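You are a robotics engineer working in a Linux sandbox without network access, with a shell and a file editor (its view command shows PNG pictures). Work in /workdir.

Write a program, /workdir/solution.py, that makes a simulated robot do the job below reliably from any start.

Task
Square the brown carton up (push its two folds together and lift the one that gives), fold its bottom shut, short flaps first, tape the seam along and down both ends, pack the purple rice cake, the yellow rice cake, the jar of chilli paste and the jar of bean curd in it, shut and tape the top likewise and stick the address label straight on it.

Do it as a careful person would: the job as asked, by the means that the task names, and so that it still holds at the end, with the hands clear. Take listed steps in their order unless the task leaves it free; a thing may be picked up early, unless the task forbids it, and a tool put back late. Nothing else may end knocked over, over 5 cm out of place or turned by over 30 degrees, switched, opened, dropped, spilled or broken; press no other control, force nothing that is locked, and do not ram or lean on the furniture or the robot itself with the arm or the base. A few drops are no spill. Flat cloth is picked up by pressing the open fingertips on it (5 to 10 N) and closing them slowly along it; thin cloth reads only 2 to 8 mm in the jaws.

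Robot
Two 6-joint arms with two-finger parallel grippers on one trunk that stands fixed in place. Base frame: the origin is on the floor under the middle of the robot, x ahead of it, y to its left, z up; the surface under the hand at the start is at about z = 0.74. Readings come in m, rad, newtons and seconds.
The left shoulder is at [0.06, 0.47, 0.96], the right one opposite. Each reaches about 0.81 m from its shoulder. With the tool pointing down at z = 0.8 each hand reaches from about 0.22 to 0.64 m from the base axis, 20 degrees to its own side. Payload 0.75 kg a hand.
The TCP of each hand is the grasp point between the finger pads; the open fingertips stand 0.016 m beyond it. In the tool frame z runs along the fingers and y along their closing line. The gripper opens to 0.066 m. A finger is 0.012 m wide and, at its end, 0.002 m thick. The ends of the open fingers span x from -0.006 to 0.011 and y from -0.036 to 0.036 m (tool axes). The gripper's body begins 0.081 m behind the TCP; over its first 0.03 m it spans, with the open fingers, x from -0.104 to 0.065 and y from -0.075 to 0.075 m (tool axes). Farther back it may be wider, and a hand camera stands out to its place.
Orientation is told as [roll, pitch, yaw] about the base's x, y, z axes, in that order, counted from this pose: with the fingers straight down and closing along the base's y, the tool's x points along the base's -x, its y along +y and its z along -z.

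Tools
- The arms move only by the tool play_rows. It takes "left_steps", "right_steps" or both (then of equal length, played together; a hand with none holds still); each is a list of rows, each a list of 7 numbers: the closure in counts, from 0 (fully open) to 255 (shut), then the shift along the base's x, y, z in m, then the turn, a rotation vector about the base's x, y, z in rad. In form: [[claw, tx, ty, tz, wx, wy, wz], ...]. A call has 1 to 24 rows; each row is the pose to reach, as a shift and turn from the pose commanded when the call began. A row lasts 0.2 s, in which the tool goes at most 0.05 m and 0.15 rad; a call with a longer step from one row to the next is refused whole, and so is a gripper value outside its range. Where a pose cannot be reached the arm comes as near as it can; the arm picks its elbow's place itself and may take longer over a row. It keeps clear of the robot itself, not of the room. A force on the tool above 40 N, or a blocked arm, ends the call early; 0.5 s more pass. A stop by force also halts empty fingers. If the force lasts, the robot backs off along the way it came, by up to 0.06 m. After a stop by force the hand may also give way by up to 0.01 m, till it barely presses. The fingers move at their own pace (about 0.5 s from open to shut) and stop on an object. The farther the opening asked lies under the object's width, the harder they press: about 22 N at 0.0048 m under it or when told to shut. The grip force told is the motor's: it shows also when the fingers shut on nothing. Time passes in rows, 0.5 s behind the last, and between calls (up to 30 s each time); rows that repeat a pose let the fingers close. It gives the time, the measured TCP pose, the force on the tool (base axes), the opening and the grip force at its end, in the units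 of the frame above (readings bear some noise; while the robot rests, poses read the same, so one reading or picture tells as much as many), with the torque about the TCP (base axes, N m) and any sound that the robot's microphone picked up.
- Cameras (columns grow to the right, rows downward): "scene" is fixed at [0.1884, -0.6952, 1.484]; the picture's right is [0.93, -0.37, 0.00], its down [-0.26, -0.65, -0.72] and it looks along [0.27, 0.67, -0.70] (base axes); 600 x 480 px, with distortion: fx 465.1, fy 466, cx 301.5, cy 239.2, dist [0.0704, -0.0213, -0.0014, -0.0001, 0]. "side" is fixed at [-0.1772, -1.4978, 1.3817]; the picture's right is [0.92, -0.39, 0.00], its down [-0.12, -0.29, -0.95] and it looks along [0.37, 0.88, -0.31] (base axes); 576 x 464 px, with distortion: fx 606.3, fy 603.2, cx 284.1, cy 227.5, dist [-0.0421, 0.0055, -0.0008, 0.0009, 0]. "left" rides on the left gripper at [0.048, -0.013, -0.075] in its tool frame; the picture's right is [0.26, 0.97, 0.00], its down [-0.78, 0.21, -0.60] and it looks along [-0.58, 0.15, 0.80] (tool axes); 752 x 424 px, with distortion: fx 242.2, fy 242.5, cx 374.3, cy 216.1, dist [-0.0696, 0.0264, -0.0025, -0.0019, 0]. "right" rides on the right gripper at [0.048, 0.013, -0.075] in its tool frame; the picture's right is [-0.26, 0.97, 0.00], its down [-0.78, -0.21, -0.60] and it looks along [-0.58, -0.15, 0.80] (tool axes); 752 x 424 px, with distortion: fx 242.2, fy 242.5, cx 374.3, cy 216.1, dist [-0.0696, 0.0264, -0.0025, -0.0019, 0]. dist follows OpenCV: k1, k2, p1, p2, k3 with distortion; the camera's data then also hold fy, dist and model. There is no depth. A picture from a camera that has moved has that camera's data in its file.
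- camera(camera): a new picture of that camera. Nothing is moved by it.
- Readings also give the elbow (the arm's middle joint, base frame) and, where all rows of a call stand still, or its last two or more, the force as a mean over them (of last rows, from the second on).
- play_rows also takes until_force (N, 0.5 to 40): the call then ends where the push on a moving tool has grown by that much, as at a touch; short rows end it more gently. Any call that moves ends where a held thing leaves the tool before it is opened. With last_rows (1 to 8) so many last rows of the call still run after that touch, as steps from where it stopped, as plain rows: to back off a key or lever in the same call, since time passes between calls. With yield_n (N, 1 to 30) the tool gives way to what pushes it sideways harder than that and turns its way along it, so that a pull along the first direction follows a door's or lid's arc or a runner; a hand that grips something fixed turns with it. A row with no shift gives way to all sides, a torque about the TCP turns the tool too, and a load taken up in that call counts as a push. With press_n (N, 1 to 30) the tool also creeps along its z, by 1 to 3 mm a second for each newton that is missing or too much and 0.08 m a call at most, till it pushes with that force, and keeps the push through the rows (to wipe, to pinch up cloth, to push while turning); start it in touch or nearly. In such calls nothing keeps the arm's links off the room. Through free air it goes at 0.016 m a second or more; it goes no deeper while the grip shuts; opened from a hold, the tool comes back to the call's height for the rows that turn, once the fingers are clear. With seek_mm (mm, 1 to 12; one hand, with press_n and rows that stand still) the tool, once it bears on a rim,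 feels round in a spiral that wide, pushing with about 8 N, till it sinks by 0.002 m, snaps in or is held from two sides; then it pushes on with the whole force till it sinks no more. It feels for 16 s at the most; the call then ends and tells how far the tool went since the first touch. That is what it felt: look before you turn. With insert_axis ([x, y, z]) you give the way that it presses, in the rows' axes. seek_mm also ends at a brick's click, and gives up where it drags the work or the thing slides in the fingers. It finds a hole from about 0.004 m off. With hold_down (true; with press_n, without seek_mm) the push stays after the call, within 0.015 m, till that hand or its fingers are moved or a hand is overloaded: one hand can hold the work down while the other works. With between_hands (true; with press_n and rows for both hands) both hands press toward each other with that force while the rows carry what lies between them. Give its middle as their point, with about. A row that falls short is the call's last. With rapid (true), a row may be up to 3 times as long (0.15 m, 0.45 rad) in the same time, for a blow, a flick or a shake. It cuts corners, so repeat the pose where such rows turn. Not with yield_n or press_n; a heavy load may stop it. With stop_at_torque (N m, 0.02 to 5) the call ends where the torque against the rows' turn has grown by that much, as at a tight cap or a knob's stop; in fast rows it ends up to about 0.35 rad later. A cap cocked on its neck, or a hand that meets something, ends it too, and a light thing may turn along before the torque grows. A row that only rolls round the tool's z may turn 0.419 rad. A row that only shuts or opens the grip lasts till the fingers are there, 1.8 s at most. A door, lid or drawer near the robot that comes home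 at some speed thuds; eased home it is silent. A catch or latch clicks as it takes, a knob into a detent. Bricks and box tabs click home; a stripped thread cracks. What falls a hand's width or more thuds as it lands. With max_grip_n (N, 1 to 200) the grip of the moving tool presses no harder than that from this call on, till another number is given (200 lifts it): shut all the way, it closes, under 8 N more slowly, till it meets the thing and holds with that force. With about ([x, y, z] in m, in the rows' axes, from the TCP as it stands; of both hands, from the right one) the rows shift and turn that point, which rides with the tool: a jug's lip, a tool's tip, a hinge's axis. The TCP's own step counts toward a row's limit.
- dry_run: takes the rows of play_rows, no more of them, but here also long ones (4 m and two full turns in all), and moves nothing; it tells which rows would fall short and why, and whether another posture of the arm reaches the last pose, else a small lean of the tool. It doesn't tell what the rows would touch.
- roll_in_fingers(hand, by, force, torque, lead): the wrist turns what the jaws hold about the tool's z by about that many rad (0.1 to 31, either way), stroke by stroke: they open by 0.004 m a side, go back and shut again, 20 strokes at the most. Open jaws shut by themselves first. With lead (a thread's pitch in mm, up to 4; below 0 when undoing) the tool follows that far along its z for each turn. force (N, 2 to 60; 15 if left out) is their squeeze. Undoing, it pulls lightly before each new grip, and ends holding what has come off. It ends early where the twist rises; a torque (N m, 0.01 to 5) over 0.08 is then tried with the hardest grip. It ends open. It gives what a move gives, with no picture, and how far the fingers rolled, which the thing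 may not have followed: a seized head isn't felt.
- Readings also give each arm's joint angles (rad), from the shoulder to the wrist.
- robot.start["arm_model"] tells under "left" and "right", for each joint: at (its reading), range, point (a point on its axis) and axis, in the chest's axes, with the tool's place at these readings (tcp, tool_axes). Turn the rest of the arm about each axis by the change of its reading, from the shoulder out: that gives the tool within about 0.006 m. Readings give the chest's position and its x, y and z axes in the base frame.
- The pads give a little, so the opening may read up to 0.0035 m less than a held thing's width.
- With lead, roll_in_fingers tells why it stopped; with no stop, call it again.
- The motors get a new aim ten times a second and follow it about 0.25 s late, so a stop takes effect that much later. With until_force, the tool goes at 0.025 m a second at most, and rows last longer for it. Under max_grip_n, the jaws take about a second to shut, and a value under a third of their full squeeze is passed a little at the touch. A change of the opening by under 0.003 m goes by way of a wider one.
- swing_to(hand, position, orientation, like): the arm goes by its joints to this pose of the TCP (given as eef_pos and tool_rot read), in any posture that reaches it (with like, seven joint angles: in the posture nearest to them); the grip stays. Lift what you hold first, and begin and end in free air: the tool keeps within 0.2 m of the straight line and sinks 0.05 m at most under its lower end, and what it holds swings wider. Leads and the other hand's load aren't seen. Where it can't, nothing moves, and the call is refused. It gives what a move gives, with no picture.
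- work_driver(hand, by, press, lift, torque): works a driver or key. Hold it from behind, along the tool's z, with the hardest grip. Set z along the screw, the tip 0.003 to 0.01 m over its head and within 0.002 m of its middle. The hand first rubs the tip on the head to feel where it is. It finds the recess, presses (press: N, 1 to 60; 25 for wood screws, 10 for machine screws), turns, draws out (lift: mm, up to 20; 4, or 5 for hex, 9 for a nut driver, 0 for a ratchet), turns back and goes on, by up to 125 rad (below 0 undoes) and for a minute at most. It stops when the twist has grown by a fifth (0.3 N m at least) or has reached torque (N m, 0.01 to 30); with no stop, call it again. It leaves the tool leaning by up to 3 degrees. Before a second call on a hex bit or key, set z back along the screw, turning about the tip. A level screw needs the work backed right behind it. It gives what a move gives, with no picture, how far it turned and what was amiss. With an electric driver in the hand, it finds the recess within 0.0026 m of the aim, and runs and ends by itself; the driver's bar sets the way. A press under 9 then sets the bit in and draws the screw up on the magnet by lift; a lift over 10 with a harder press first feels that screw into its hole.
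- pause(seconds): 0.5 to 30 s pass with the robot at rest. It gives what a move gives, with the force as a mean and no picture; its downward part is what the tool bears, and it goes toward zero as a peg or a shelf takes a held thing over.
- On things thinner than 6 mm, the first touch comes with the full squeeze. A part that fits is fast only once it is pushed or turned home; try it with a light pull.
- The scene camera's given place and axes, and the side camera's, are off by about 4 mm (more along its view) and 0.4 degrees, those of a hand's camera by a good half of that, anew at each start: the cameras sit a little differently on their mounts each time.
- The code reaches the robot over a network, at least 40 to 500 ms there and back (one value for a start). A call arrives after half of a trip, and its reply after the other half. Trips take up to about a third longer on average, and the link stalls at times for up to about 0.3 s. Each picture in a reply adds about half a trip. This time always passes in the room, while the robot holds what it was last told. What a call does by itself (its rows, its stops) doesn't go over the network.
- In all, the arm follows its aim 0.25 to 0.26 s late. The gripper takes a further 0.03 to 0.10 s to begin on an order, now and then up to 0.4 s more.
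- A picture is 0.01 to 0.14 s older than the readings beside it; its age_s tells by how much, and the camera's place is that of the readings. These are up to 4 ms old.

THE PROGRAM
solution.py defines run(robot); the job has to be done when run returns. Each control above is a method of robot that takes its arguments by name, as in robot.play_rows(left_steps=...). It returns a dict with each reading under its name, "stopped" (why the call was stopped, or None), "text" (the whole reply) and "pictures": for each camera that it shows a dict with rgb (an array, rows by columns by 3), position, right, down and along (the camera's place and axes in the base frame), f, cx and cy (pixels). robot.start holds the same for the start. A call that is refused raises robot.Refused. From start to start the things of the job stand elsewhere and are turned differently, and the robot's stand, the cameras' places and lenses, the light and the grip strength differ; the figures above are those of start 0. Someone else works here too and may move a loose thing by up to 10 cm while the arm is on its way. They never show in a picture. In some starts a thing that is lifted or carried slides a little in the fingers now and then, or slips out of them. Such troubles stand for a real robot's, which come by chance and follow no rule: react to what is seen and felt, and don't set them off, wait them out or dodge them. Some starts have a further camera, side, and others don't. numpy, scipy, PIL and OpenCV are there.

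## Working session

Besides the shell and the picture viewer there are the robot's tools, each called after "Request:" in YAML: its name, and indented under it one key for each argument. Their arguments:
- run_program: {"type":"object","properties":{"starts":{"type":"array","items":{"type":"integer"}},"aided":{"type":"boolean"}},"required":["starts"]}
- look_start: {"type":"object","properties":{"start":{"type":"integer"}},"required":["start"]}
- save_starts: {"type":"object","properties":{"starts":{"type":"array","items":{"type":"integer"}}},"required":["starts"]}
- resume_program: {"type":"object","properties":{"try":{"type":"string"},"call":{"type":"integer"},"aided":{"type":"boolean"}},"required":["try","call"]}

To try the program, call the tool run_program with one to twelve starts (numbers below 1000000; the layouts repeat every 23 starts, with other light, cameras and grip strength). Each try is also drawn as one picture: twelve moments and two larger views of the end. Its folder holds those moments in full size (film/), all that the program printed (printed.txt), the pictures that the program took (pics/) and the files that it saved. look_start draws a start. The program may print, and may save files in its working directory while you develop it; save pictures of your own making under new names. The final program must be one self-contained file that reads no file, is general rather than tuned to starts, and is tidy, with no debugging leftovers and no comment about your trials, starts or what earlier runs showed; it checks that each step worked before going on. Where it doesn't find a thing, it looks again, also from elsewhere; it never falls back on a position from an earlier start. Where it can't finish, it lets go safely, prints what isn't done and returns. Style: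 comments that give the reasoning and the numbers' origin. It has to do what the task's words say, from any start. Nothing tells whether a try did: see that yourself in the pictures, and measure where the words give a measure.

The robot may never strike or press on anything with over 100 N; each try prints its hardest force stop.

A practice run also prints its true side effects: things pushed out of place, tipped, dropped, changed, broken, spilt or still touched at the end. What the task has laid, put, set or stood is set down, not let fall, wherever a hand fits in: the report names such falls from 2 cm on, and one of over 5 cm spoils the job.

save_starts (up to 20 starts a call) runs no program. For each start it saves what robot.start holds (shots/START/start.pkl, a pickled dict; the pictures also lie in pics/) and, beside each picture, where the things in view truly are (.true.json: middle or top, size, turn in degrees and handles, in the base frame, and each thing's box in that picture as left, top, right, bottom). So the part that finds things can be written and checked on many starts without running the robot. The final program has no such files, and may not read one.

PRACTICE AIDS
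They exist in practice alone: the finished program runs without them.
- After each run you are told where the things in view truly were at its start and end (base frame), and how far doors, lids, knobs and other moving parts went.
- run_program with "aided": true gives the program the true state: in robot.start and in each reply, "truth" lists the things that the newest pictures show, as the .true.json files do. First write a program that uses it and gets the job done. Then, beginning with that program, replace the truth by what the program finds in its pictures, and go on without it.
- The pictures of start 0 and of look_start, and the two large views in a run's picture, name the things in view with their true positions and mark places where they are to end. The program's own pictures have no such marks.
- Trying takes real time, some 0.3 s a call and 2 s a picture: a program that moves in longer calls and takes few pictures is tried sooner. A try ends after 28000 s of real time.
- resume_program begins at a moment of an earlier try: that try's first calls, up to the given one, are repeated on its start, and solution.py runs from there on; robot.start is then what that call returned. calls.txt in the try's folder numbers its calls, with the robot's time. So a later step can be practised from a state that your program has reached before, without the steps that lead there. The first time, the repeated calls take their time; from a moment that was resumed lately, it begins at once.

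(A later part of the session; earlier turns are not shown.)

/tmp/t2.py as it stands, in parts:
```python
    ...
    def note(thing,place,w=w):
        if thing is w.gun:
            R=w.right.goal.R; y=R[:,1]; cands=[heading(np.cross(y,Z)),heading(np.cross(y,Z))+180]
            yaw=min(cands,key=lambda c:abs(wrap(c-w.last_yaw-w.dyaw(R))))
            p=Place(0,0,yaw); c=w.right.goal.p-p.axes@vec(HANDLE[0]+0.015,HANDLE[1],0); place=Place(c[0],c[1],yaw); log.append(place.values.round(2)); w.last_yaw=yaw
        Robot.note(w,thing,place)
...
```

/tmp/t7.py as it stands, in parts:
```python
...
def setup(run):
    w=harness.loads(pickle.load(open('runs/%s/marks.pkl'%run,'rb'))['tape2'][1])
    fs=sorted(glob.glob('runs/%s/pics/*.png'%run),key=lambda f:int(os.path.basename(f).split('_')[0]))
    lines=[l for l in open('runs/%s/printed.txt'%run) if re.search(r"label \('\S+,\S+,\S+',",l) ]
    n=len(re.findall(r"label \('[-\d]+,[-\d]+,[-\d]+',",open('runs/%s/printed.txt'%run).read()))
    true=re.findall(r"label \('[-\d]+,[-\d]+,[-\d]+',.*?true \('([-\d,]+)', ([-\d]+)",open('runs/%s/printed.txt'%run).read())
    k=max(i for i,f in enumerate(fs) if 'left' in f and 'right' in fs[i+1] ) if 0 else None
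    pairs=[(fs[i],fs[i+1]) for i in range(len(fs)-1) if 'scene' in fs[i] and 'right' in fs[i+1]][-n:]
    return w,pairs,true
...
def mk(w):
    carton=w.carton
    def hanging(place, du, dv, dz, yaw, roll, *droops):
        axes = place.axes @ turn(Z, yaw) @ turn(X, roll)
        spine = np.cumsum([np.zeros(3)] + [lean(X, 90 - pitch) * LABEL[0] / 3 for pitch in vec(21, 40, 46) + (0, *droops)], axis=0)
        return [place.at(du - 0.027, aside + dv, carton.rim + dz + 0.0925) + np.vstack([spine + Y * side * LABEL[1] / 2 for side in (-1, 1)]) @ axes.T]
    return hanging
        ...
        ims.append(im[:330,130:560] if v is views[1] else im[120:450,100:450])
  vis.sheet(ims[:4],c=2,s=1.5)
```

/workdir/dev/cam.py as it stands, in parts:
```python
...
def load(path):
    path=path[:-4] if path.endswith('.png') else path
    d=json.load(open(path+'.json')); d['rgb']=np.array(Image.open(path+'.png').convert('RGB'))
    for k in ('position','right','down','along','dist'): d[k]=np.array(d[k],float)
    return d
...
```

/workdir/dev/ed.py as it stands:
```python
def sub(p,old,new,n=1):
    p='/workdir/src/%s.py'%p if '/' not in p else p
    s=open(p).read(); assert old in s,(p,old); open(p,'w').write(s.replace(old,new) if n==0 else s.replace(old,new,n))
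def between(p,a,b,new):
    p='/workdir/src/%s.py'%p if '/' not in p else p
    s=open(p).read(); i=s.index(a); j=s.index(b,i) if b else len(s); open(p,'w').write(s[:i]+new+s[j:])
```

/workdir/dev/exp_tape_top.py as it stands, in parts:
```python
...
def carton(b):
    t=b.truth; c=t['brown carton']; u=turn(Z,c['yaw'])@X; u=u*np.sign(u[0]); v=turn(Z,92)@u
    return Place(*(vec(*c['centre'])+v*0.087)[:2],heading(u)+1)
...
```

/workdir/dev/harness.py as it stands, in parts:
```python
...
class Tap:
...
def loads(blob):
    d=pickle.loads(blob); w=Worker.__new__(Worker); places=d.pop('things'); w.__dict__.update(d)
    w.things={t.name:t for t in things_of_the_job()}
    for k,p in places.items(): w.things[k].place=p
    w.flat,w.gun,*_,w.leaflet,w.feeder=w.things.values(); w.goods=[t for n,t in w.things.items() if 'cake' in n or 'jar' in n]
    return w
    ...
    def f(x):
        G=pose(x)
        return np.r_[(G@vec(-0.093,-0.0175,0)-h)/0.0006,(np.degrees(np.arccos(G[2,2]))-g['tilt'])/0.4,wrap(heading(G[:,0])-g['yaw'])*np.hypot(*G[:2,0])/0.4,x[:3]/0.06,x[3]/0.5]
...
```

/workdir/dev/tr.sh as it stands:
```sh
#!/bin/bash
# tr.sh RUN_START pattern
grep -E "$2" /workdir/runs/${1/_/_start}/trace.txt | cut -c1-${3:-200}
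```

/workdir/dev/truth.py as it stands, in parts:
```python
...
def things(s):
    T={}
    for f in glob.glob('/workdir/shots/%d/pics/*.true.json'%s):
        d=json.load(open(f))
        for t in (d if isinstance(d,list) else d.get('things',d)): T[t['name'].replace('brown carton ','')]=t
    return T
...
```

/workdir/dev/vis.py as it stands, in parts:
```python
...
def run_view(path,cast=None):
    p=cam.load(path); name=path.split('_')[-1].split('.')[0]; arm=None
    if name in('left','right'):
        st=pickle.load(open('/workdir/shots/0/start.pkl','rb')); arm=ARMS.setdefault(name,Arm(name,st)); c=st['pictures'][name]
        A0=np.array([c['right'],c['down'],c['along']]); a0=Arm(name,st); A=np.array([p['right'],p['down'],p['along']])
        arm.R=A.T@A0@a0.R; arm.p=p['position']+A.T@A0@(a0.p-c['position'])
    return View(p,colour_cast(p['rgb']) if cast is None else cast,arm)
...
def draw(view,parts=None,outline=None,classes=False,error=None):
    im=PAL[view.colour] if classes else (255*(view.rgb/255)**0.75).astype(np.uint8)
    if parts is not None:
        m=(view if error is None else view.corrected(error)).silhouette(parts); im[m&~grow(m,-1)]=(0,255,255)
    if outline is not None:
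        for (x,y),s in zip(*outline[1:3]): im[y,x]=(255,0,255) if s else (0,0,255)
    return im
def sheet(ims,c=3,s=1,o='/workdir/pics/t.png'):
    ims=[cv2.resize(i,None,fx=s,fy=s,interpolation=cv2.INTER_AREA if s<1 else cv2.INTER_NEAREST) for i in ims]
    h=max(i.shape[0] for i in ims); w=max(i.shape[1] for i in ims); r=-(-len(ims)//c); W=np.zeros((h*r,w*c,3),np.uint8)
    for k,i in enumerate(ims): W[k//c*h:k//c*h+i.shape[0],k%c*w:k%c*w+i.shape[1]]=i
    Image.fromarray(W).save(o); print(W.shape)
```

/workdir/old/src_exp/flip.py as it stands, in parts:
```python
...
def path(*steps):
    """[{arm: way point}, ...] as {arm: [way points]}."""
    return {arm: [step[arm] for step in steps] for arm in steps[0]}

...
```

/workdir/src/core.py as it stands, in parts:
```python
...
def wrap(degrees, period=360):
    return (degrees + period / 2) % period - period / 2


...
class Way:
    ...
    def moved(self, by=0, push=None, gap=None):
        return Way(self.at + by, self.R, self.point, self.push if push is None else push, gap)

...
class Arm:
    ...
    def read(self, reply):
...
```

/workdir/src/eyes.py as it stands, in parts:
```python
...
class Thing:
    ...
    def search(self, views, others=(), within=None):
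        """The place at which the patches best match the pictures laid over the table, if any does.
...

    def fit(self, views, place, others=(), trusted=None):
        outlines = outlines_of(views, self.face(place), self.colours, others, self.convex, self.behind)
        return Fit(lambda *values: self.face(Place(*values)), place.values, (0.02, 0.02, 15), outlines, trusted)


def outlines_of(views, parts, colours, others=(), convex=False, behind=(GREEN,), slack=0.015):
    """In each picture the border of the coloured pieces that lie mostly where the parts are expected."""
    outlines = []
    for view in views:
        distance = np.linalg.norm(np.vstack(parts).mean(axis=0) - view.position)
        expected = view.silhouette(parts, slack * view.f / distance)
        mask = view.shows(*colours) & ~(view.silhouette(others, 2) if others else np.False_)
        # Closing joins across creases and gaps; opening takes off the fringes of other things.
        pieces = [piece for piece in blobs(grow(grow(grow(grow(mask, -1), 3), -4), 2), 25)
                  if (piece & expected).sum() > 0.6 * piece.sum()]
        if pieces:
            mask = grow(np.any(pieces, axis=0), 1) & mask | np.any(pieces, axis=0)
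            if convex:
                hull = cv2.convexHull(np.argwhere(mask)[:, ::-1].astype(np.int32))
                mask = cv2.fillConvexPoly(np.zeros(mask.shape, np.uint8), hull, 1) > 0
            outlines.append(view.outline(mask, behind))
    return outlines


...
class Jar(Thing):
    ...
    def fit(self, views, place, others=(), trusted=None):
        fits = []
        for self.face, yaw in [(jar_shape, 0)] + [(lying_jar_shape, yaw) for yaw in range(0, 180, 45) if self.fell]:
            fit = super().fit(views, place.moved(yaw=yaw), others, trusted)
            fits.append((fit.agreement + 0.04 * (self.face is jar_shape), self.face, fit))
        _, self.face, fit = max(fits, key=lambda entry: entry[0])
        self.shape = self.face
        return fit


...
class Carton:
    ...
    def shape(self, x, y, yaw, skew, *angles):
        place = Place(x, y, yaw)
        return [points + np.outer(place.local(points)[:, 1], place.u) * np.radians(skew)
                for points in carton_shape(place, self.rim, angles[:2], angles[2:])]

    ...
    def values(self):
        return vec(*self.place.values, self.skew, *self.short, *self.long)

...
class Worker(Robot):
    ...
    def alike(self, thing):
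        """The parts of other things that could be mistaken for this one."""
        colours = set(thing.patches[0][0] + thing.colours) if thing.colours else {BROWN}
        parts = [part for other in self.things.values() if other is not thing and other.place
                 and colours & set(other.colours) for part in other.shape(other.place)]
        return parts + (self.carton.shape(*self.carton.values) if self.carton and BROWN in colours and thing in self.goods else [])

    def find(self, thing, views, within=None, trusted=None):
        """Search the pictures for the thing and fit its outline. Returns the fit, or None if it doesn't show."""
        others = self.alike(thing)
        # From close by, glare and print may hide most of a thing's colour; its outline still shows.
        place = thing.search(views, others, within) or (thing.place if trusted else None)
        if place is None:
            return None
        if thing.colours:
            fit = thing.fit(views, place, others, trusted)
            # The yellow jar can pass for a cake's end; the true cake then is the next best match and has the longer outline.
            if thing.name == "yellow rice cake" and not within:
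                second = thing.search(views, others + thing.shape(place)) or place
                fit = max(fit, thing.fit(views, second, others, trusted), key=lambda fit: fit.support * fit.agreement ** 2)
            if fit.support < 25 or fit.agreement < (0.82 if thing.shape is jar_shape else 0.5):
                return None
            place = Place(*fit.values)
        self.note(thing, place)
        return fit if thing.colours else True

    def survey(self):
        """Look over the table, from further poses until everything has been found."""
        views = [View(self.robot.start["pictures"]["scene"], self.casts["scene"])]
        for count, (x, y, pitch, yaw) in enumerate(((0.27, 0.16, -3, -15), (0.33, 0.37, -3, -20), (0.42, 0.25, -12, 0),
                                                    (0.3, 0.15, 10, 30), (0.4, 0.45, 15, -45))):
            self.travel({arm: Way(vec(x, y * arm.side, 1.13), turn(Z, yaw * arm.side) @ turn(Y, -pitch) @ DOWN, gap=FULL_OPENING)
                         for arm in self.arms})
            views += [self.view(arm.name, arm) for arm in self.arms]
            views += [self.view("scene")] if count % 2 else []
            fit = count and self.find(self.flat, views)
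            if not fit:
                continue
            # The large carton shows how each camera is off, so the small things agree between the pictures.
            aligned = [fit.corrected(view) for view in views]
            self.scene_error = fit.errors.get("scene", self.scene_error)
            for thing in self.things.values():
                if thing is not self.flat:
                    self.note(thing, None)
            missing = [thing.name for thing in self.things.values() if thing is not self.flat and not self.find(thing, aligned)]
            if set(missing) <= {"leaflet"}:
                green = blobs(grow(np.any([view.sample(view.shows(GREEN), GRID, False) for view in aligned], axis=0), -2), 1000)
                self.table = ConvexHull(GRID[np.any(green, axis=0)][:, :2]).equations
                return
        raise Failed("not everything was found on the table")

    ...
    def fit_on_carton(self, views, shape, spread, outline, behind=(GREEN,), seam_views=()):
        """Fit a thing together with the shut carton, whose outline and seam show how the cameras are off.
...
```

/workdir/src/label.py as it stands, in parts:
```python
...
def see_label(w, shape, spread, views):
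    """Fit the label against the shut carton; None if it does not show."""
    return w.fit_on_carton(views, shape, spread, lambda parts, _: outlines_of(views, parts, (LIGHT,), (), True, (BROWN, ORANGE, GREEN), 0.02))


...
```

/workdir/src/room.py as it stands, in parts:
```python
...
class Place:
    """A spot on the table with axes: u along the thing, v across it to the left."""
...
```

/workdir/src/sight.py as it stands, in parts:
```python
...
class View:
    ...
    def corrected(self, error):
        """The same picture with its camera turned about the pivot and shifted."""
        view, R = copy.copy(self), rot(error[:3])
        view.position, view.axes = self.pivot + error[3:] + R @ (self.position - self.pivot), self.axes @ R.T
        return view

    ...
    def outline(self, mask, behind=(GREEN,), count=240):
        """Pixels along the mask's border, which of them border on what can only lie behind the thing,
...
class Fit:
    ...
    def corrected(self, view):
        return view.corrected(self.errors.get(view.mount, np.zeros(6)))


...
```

View /workdir/pics/t.png

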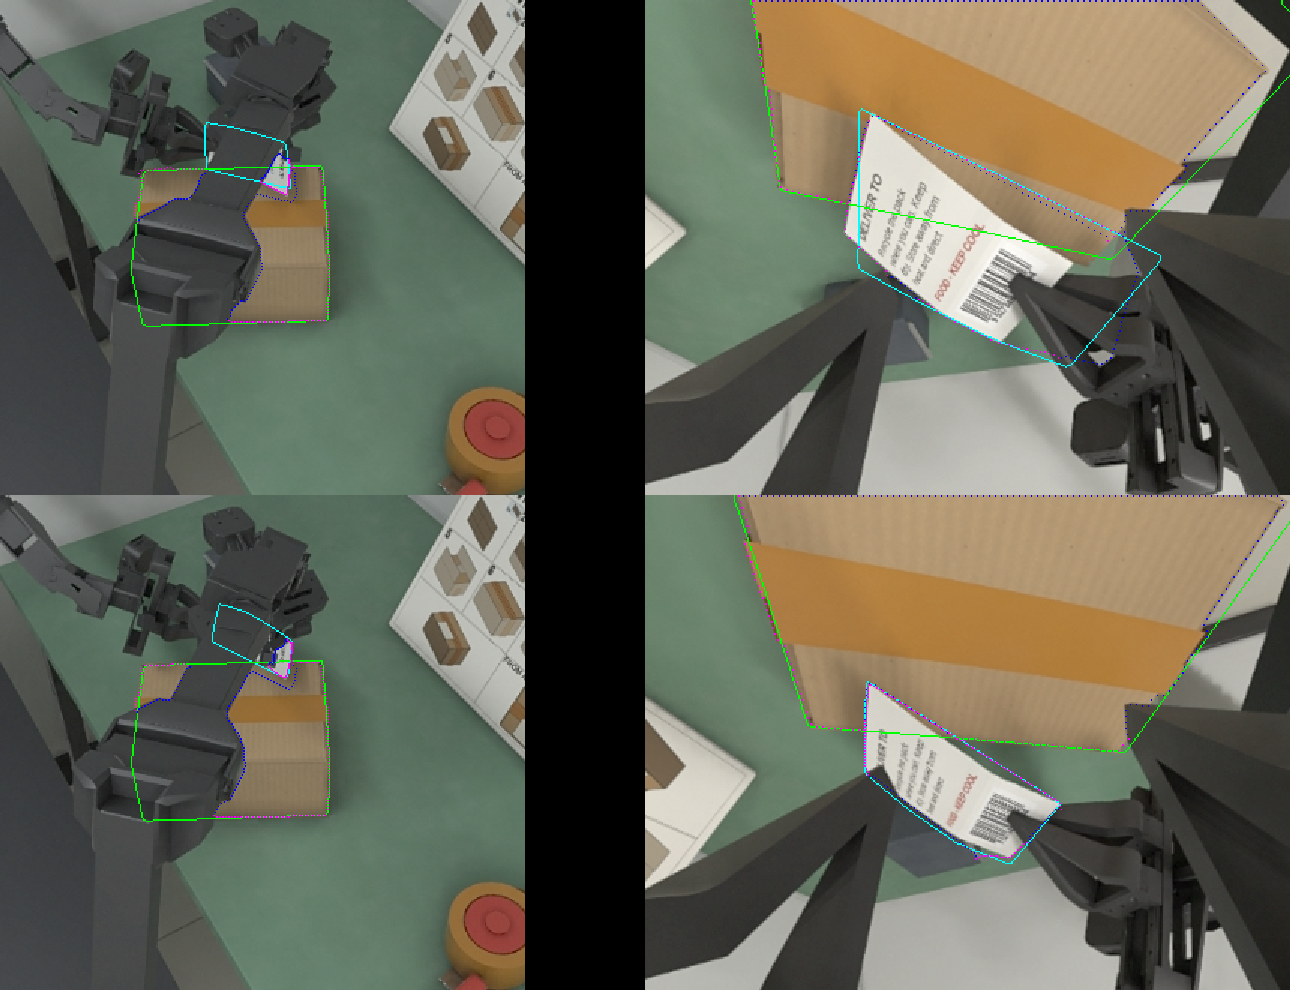

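```bash
cd /workdir; cat > /tmp/t8.py <<'EOF'
import sys; sys.path[:0]=['/tmp']
from t7 import *
runs=[r.split('/')[1] for r in sorted(glob.glob('runs/08[4589]_start*')) if 'label@' in open(r+'/printed.txt').read()]
runs=runs[int(sys.argv[1])::2]
for run in runs:
  try: w,pairs,true=setup(run)
  except Exception as e: print(run,repr(e)[:80]); continue
  for (a,b),t in zip(pairs,true):
    views=[vis.run_view(a,w.casts['scene']).corrected(w.scene_error),vis.run_view(b,w.casts['right'])]
    row=[]
    for convex in (True,False):
        p=w.carton.place
        r=w.fit_on_carton(views, mk(w), (0.008, 0.01, 0.008, 6, 4, 8, 8), lambda parts, _: outlines_of(views, parts, (LIGHT,), (), convex, (BROWN, ORANGE, GREEN), 0.02)); f=last[-1]
        w.carton.place=p
        tv=int(t[0].split(',')[1])-36; ty=wrap(int(t[1])-90,180)
        row.append('None' if r is None else 'dv %3d yaw %3d ag %.2f'%(r[1]*1e3-tv,r[3]-ty,f.agreement))
    print(run[:3],run[9:],' | '.join(row),flush=True)
EOF
python /tmp/t8.py 0 > /tmp/a0.txt & python /tmp/t8.py 1 > /tmp/a1.txt; wait; cat /tmp/a0.txt /tmp/a1.txt | sort
```

```text
084 27 dv  -2 yaw  -1 ag 0.96 | dv   0 yaw  -1 ag 0.96
084 27 dv  -6 yaw  -1 ag 0.99 | dv  -2 yaw  -1 ag 0.93
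084 27 dv -11 yaw  -7 ag 0.80 | dv   0 yaw  -2 ag 0.81
084 31 dv  -3 yaw  -1 ag 0.99 | dv   0 yaw  -1 ag 0.97
084 33 dv   0 yaw   0 ag 0.96 | dv   0 yaw   0 ag 0.96
084 33 dv   0 yaw   0 ag 0.97 | dv  -1 yaw   0 ag 0.96
084 33 dv  -1 yaw   0 ag 0.98 | dv  -1 yaw   0 ag 0.94
084 34 dv  -2 yaw  -1 ag 0.97 | dv  -2 yaw  -1 ag 0.97
085 29 dv  -2 yaw  -1 ag 0.97 | dv   0 yaw  -1 ag 0.94
085 29 dv  -2 yaw  -1 ag 0.97 | dv   0 yaw  -1 ag 0.95
085 29 dv  -3 yaw   0 ag 0.95 | dv   0 yaw   0 ag 0.89
085 38 dv  -7 yaw  -1 ag 0.99 | dv  -3 yaw  -1 ag 0.98
085 38 dv  -9 yaw  -1 ag 0.97 | dv  -4 yaw  -1 ag 0.96
085 38 dv -10 yaw  -1 ag 0.98 | dv  -4 yaw   0 ag 0.98
085 39 dv  -4 yaw   0 ag 0.98 | dv  -1 yaw   0 ag 0.96
085 39 dv  -6 yaw   0 ag 0.97 | dv   0 yaw   0 ag 0.92
085 40 dv  -5 yaw  -1 ag 0.99 | dv  -1 yaw   0 ag 0.98
085 40 dv  -5 yaw  -2 ag 0.97 | dv   0 yaw  -1 ag 0.94
085 40 dv  -7 yaw   0 ag 0.98 | dv  -2 yaw   0 ag 0.97
085 44 dv  -5 yaw  -1 ag 0.96 | dv  -3 yaw   0 ag 0.94
085 44 dv  -7 yaw   0 ag 0.96 | dv  -4 yaw   0 ag 0.89
085 44 dv  -7 yaw  -1 ag 0.97 | dv  -5 yaw  -1 ag 0.95
085 46 dv  -2 yaw  -2 ag 0.98 | dv   2 yaw  -2 ag 0.98
085 46 dv -11 yaw   0 ag 0.96 | dv  -5 yaw   0 ag 0.91
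085 47 dv   0 yaw   0 ag 0.97 | dv  -1 yaw   0 ag 0.92
085 47 dv   1 yaw  -1 ag 0.97 | dv   0 yaw  -1 ag 0.97
088 42 dv  -6 yaw   0 ag 0.98 | dv  -2 yaw   0 ag 0.97
088 45 dv   0 yaw  -2 ag 0.90 | dv  -1 yaw  -1 ag 0.85
088 45 dv  -5 yaw  -3 ag 0.85 | dv  -7 yaw  -2 ag 0.86
088 50 dv   3 yaw  -1 ag 0.90 | dv   3 yaw  -1 ag 0.88
088 50 dv   5 yaw  -8 ag 0.65 | dv   0 yaw  -2 ag 0.77
088 50 dv  -5 yaw  -1 ag 0.89 | dv  -5 yaw   0 ag 0.86
089 48 dv  -3 yaw   0 ag 0.93 | dv   3 yaw  -1 ag 0.89
089 48 dv -17 yaw   3 ag 0.84 | dv -11 yaw   2 ag 0.76
089 48 dv -26 yaw   0 ag 0.92 | dv -20 yaw   0 ag 0.87
089 49 dv  -2 yaw   0 ag 0.96 | dv   0 yaw   0 ag 0.94
089 49 dv -32 yaw   5 ag 0.86 | dv   0 yaw  -1 ag 0.95
089 49 dv -33 yaw   6 ag 0.82 | dv   0 yaw  -1 ag 0.96
089 51 dv   0 yaw  -1 ag 0.99 | dv   2 yaw  -1 ag 1.00
089 51 dv  -1 yaw  -1 ag 0.99 | dv   0 yaw   0 ag 0.98
089 53 dv  -2 yaw  -1 ag 0.98 | dv   0 yaw   0 ag 0.90
089 53 dv  -5 yaw   0 ag 0.98 | dv  -2 yaw   0 ag 0.90
089 54 dv  -1 yaw   0 ag 0.98 | dv   1 yaw   0 ag 0.96
089 55 dv  -4 yaw   0 ag 0.99 | dv  -1 yaw   0 ag 0.97
089 55 dv  -5 yaw   0 ag 0.99 | dv  -2 yaw   0 ag 0.96
```

```bash
cd /workdir; python - <<'EOF'
import sys; sys.path[:0]=['dev']
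from ed import *
sub('label','outlines_of(views, parts, (LIGHT,), (), True, (BROWN, ORANGE, GREEN), 0.02))','outlines_of(views, parts, (LIGHT,), behind=(BROWN, ORANGE, GREEN), slack=0.02))')
EOF
sed -i 's/vis.sheet(ims\[:4\],c=2,s=1.5)/vis.sheet(ims[:4],c=2,s=1.2)/' /tmp/t7.py; python /tmp/t7.py 089_start48; dev/tr.sh 089_48 'carton \[' 200 | tail -2
```

```text
[ -0.005   0.011   0.013   5.362   1.315 -11.372 -11.352] ('19,67,65', '-84') 319 0.8692098092643051 [  0.396  -0.048 -38.488] {'right': array([-0.028, -0.   , -0.039, -0.001,  0.001,  0.   ]), 'scene': array([-0.001,  0.   ,  0.   , -0.   ,  0.   , -0.002])}
[ -0.003   0.006   0.012   1.344  -1.535  -6.785 -13.449] ('22,53,66', '89') 302 0.7587939698492462 [  0.394  -0.049 -38.932] {'scene': array([-0.001,  0.   , -0.001, -0.002, -0.   , -0.   ]), 'right': array([-0.029,  0.024, -0.031,  0.004,  0.001, -0.001])}
[ 0.     0.013  0.007 -5.116 -7.705 -7.328 -9.043] ('21,46,68', '86') 384 0.8909512761020881 [  0.396  -0.046 -38.686] {'scene': array([-0.   , -0.   ,  0.001, -0.   ,  0.   , -0.002]), 'right': array([-0.015, -0.003, -0.038, -0.001, -0.   , -0.   ])}
(792, 1032, 3)
1180 carton [ 0.394 -0.047] [-38.  -1.  90.  90.  90.  90.] 536/0.99 true u0 v-9 yaw-1 tilt90 btf=90 bw=91 ftf=90 ltf=90 lw=89 rbf=90 rtf=90 rw=89
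1180 carton [ 0.395 -0.047] [-38.  -1.  90.  90.  90.  90.] 536/0.99 true u0 v-10 yaw-1 tilt90 btf=90 bw=91 ftf=90 ltf=90 lw=89 rbf=90 rtf=90 rw=89
```

View /workdir/pics/t.png

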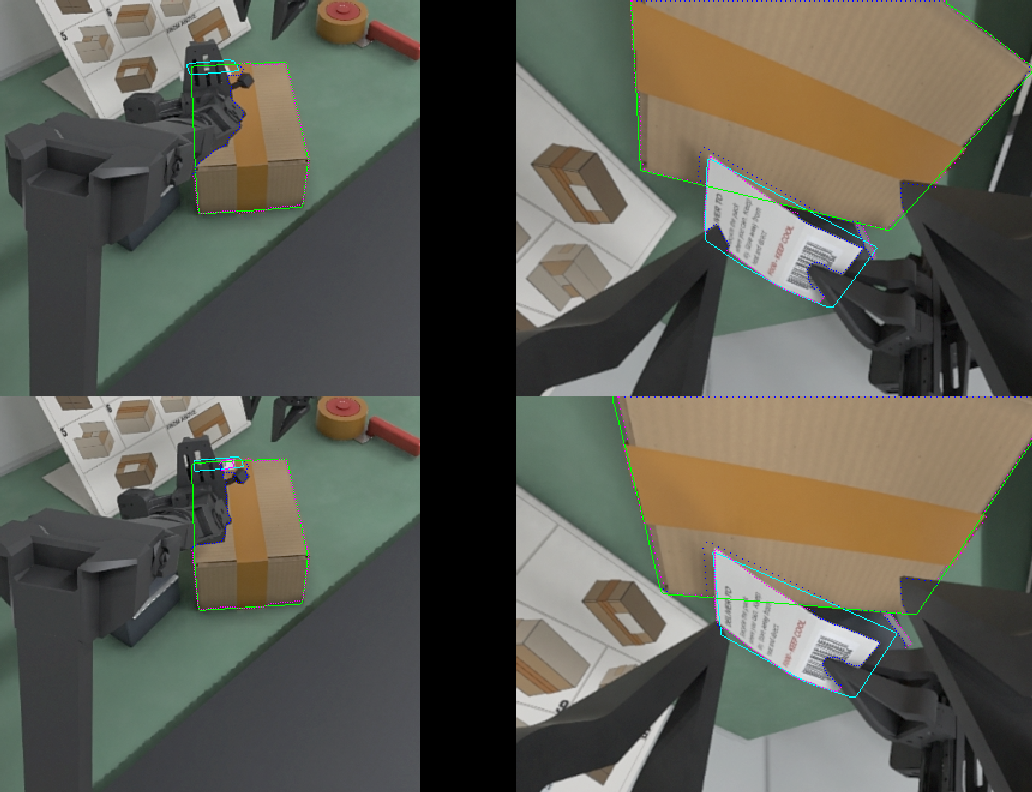

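```bash
cd /workdir; python - <<'EOF'
import sys; sys.path[:0]=['dev']
from ed import *
sub('eyes','behind=(GREEN,), slack=0.015):','behind=(GREEN,), slack=0.015, least=25):')
sub('eyes','-4), 2), 25)','-4), 2), least)')
sub('label','slack=0.02))','slack=0.02, least=300))')
sub('/tmp/t8.py','for convex in (True,False):','for least in (25,300):')
sub('/tmp/t8.py','(), convex, (BROWN, ORANGE, GREEN), 0.02))','(), False, (BROWN, ORANGE, GREEN), 0.02, least))')
EOF
python /tmp/t8.py 0 > /tmp/a0.txt & python /tmp/t8.py 1 > /tmp/a1.txt; wait; cat /tmp/a0.txt /tmp/a1.txt | sort | awk '{ if ($4!=$11 || $6!=$13) print }'; grep -n 'find yellow\|pick:\|find_again' runs/089_start53/trace.txt | awk '$2+0>=915 || $1~/:9[1-6]/' | cut -c1-130 | head -16
```

```text
084 27 dv  -2 yaw  -1 ag 0.93 | dv  -1 yaw  -1 ag 0.94
084 34 dv  -2 yaw  -1 ag 0.97 | dv  -4 yaw  -1 ag 0.96
085 44 dv  -3 yaw   0 ag 0.94 | dv  -6 yaw  -1 ag 0.96
085 44 dv  -5 yaw  -1 ag 0.95 | dv -10 yaw  -1 ag 0.95
088 45 dv  -1 yaw  -1 ag 0.85 | dv   0 yaw  -1 ag 0.85
088 45 dv  -7 yaw  -2 ag 0.86 | dv  -6 yaw  -2 ag 0.92
089 48 dv   3 yaw  -1 ag 0.89 | dv   2 yaw  -1 ag 0.89
089 48 dv -11 yaw   2 ag 0.76 | dv   0 yaw  -1 ag 0.91
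089 48 dv -20 yaw   0 ag 0.87 | dv  -9 yaw  -2 ag 0.97
089 49 dv   0 yaw   0 ag 0.94 | dv  -1 yaw   0 ag 0.91
089 49 dv   0 yaw  -1 ag 0.95 | dv  -3 yaw  -1 ag 0.94
370: 928 #417 pick:139 l p303.2,465.8,830.5 e0,1,2 F0,0,1 w66
371: 928 find yellow rice cake [ 0.32  0.5  62.18] err 26,41,5 62/0.76
372: 940 #420 pick:139 l p316.7,497.4,826.5 e-2,0,-2 F0,1,1 w66
373: 940 find yellow rice cake [   0.33    0.51 -104.31] err 32,51,19 55/0.62
374: 943 #422 pick:147 l p327.1,512.0,808.8 e0,1,0 F-1,0,0 w66
375: 945 #423 pick:148 l p329.8,523.7,759.0 e0,0,-2 F-2,-1,1 w66
376: 947 #424 pick:149 l p331.3,523.4,759.1 e1,0,-2 F-1,0,0 w0
377: 949 #425 pick:156 l p331.2,523.8,759.2 e1,0,-2 F-1,0,0 w66
378: 951 #426 pick:157 l p324.6,506.7,829.0 e-1,1,0 F0,0,-2 w66
379: 952 #427 pick:139 l p324.4,506.4,829.7 e-1,0,1 F0,0,-2 w66
380: 952 find yellow rice cake [  0.32   0.52 -87.14] err 26,66,44 42/0.53
381: 955 #429 pick:139 l p324.2,513.5,827.3 e0,-1,-1 F-2,0,0 w66
382: 955 find yellow rice cake NOT FOUND [  0.297   0.455 229.   ]
383: 961 #431 find_again:275 l p324.1,520.7,740.9 e1,0,1 F-1,0,-1 w66
384: 961 find yellow rice cake [ 0.29  0.44 50.68] err -10,-11,2 224/1.00
385: 971 #435 pick:139 l p290.5,448.4,827.3 e0,0,-1 F-1,0,2 w66
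```

```bash
cd /workdir; dev/tr.sh 089_53 'find yellow' 120 | head -12; ls runs/089_start53/pics | awk -F_ '$1>=425 && $1<=475' | grep 'left.png' | tr '\n' ' '; cat > /tmp/t9.py <<'EOF'
import sys; sys.path[:0]=['/tmp']
from t7 import *
w=harness.loads(pickle.load(open('runs/089_start53/marks.pkl','rb'))['over'][1])
th=w.things['yellow rice cake']; print(th.place.values)
fs=[f for f in sorted(glob.glob('runs/089_start53/pics/*left.png')) if 440<=int(os.path.basename(f).split('_')[0])<=475]
ims=[]
for f in fs:
    v=vis.run_view(f,w.casts['left']); p=v.mount.p
    if not (0.44<p[1]<0.52 and p[2]<0.85): continue
    p0=th.place; s=th.search([v],w.alike(th),0.05); r=w.find(th,[v],0.05,v.mount); print(f,s and s.values,r and r.values)
    ft=last[-1]; im=vis.draw(ft.corrected(v),ft.parts,ft.outlines[0] if ft.outlines else None); ims+=[im,vis.draw(v,classes=True)]
    if len(ims)==4: break
vis.sheet(ims,c=2,s=0.8)
EOF
python /tmp/t9.py; sed -n 1,62p src/sight.py
```

```text
   6 find yellow rice cake [  0.3    0.32 -37.31] err 8,-21,-1 736/0.93
  73 find yellow rice cake NOT FOUND [  0.258   0.274 138.   ]
  77 find yellow rice cake [  0.25   0.28 -37.81] err -8,6,4 307/0.95
  82 find yellow rice cake [  0.25   0.27 -38.51] err -9,-8,3 143/0.93
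 928 find yellow rice cake [ 0.32  0.5  62.18] err 26,41,5 62/0.76
 940 find yellow rice cake [   0.33    0.51 -104.31] err 32,51,19 55/0.62
 952 find yellow rice cake [  0.32   0.52 -87.14] err 26,66,44 42/0.53
 955 find yellow rice cake NOT FOUND [  0.297   0.455 229.   ]
 961 find yellow rice cake [ 0.29  0.44 50.68] err -10,-11,2 224/1.00
 971 find yellow rice cake [ 0.3   0.46 51.39] err 0,2,2 133/0.94
431_left.png 439_left.png 443_left.png 456_left.png 460_left.png 467_left.png 469_left.png 472_left.png 475_left.png [ 0.3   0.46 60.  ]
runs/089_start53/pics/456_left.png [ 0.326  0.5   60.   ] [ 0.321  0.502 62.177]
runs/089_start53/pics/460_left.png [  0.322   0.532 -90.   ] [   0.327    0.512 -104.308]
(678, 1204, 3)
from core import *

# ---------------------------------------------------------------- pictures

DARK, LIGHT, GREEN, BROWN, CREAM, ORANGE, YELLOW, RED, PURPLE, PRINT = range(10)
# Typical (log red/green, log blue/green) of each surface once the greys are balanced.
SHADES = [(LIGHT, 0, 0), (LIGHT, 0.08, 0.08), (GREEN, -0.23, -0.17), (BROWN, 0.2, -0.25), (BROWN, 0.23, -0.42),
          (CREAM, 0.04, -0.21), (ORANGE, 0.42, -0.55), (ORANGE, 0.39, -0.85), (YELLOW, 0.14, -0.78),
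          (YELLOW, 0.19, -1.2), (RED, 0.75, -0.08), (RED, 1.1, -0.2), (PURPLE, 0.33, 0.33), (PRINT, -0.55, -0.45)]


def chroma(rgb):
    light = np.log(cv2.GaussianBlur(rgb.astype(np.float32), (0, 0), 0.8) + 4)
    return light[..., [0, 2]] - light[..., [1]], light[..., 1]


def colour_cast(rgb):
    """The chroma of the picture's greys: walls, the robot and its fingers."""
    shade, light = chroma(rgb)
    shade, cast = shade[light > 3.6], np.zeros(2)
    for radius in (0.2, 0.12, 0.08):
        cast = np.median(shade[np.linalg.norm(shade - cast, axis=1) < radius], axis=0)
    return cast


def grow(mask, pixels):
    """The mask widened, or with a negative count narrowed, by so many pixels."""
    disc = cv2.getStructuringElement(cv2.MORPH_ELLIPSE, (2 * abs(pixels) + 1,) * 2)
    return (cv2.dilate if pixels > 0 else cv2.erode)(mask.astype(np.uint8), disc) > 0


def blobs(mask, least):
    """The mask's connected pieces of at least so many pixels, the largest first."""
    count, labels, stats, _ = cv2.connectedComponentsWithStats(mask.astype(np.uint8))
    return [labels == k for k in 1 + np.argsort(-stats[1:, 4]) if stats[k, 4] >= least]


class View:
    """A picture with its camera and the colour class of each pixel."""

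    def __init__(self, picture, cast, arm=None):
        self.rgb, self.mount = picture["rgb"], arm or "scene"
        self.position = vec(*picture["position"])
        self.axes = np.array([picture["right"], picture["down"], picture["along"]], float)
        self.lens = vec([picture["f"], 0, picture["cx"]], [0, picture.get("fy", picture["f"]), picture["cy"]], [0, 0, 1])
        self.dist = vec(*picture.get("dist", (0,) * 5))
        self.f = picture["f"]
        self.pivot = arm.p if arm else self.position
        shade, self.light = chroma(self.rgb)
        self.shade = shade - cast.astype(np.float32)
        gaps = [(self.shade[..., 0] - a) ** 2 + (self.shade[..., 1] - b) ** 2 for _, a, b in SHADES]
        self.colour = np.array([name for name, _, _ in SHADES])[np.argmin(gaps, axis=0)]
        self.colour[(self.light < 3.1) & (self.colour != RED) | (self.light < 4.5) & (self.colour == LIGHT)] = DARK

    def shows(self, *colours):
        return np.isin(self.colour, colours)

    def rays(self, pixels):
        flat = cv2.undistortPoints(np.array(pixels, float).reshape(-1, 1, 2), self.lens, self.dist)[:, 0]
        rays = np.column_stack([flat, np.ones(len(flat))]) @ self.axes
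        return rays / np.linalg.norm(rays, axis=1, keepdims=True)
```

View /workdir/pics/t.png

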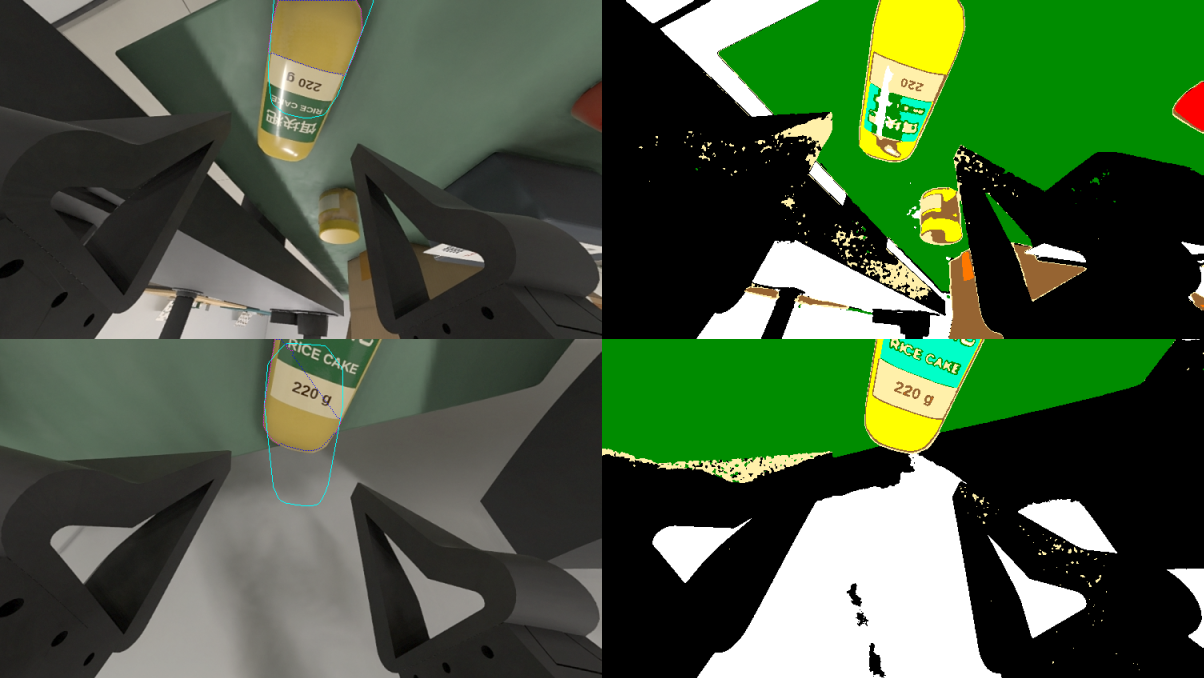

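```bash
cd /workdir; python - <<'EOF'
import sys; sys.path[:0]=['dev']
from ed import *
between('eyes','''    def fit(self, views, place, others=(), trusted=None):
        outlines''','def outlines_of','''    def fit(self, views, starts, others=(), trusted=None):
        """The best of the fits that begin at these places."""
        fits = [Fit(lambda *values: self.face(Place(*values)), place.values, (0.02, 0.02, 15),
                    outlines_of(views, self.face(place), self.colours, others, self.convex, self.behind), trusted) for place in starts]
        return max(fits, key=lambda fit: fit.support * fit.agreement ** 2)


''')
sub('eyes','''    def fit(self, views, place, others=(), trusted=None):
        fits = []''','''    def fit(self, views, starts, others=(), trusted=None):
        fits = []''')
sub('eyes','super().fit(views, place.moved(yaw=yaw), others, trusted)','super().fit(views, [place.moved(yaw=yaw) for place in starts], others, trusted)')
between('eyes','''        others = self.alike(thing)
''','''    def survey''','''        others = self.alike(thing)
        starts = [thing.search(views, others, within)]
        # The yellow jar can pass for a cake's end; the true cake then is the next best match and has the longer outline.
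        if starts[0] and thing.name == "yellow rice cake" and not within:
            starts.append(thing.search(views, others + thing.shape(starts[0])))
        # From close by, glare and print may mislead the search.
        if trusted:
            starts.append(thing.place)
        starts = [place for place in starts if place]
        fit = starts and thing.fit(views, starts, others, trusted)
        if not fit or fit.support < 25 or fit.agreement < (0.82 if thing.shape is jar_shape else 0.5):
            return None
        self.note(thing, Place(*fit.values))
        return fit

''')
sub('eyes','''            missing = [thing.name for thing in self.things.values() if thing is not self.flat and not self.find(thing, aligned)]
            if set(missing) <= {"leaflet"}:
''','''            # The leaflet only has to be kept clear of, and may stand out of sight.
            self.note(self.leaflet, self.leaflet.search(aligned, self.alike(self.leaflet)))
            if all([self.find(thing, aligned) for thing in (self.gun, *self.goods, self.feeder)]):
''')
EOF
grep -n "def alike" -A8 src/eyes.py; grep -n "\.fit(" dev/*.py | cut -c1-140; python /tmp/t9.py
```

```text
217:    def alike(self, thing):
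218-        """The parts of other things that could be mistaken for this one."""
219-        colours = set(thing.patches[0][0] + thing.colours) if thing.colours else {BROWN}
220-        parts = [part for other in self.things.values() if other is not thing and other.place
221-                 and colours & set(other.colours) for part in other.shape(other.place)]
222-        return parts + (self.carton.shape(*self.carton.values) if self.carton and BROWN in colours and thing in self.goods else [])
223-
224-    def find(self, thing, views, within=None, trusted=None):
225-        """Search the pictures for the thing and fit its outline. Returns the fit, or None if it doesn't show."""
dev/dry.py:15:            t=None if p is None else th.fit(views,p).values if th.colours else p.values
dev/t_survey.py:20:            f=th.fit(views,p,others); p=Place(*f.values)
[ 0.3   0.46 60.  ]
runs/089_start53/pics/456_left.png [ 0.326  0.5   60.   ] [ 0.296  0.467 59.002]
runs/089_start53/pics/460_left.png None [ 0.298  0.458 57.526]
(678, 1204, 3)
```

```bash
cd /workdir && ls && wc -l src/*.py && cat solution.py && cat dev/build.py && cat src/header.txt
```

```text
dev
old
pics
runs
shots
solution.py
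src
start0
summ.py
   258 src/core.py
   367 src/eyes.py
   262 src/fold.py
   206 src/goods.py
    44 src/job.py
   112 src/label.py
   148 src/motion.py
    50 src/pack.py
   212 src/room.py
   189 src/sight.py
   276 src/square.py
   325 src/tape.py
  2449 total
import sys; sys.path.insert(0,'/workdir/dev')
from watch import *
def run(robot):
    watch(flaps=True)
    run_stages(robot,STAGES,Worker,resume=('runs/089_start52','stand'),until='bottom',tries=1)
#!/usr/bin/env python3
"""concatenate src/ into one file"""
import re,sys
order='core sight room motion eyes goods square fold pack tape label job'.split()
head=open('/workdir/src/header.txt').read()
body=[]
for n in order:
    s=open('/workdir/src/%s.py'%n).read()
    s=re.sub(r'^from (%s) import \*\n'%'|'.join(order),'',s,flags=re.M)
    s=re.sub(r'^.*# dev\n','',s,flags=re.M)
    body.append(s.strip('\n'))
out=head+'\n\n\n'.join(body)+'\n'
open(sys.argv[1] if len(sys.argv)>1 else '/workdir/solution.py','w').write(out)
print(len(out.split('\n')),'lines')
"""Square a carton up, fold and tape its bottom, pack it, fold and tape its top and label it.

The arms are soft and their readings are off by some millimetres and degrees, so every contact is
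made with a known push, and things are measured again by the hand that is about to touch them."""
```

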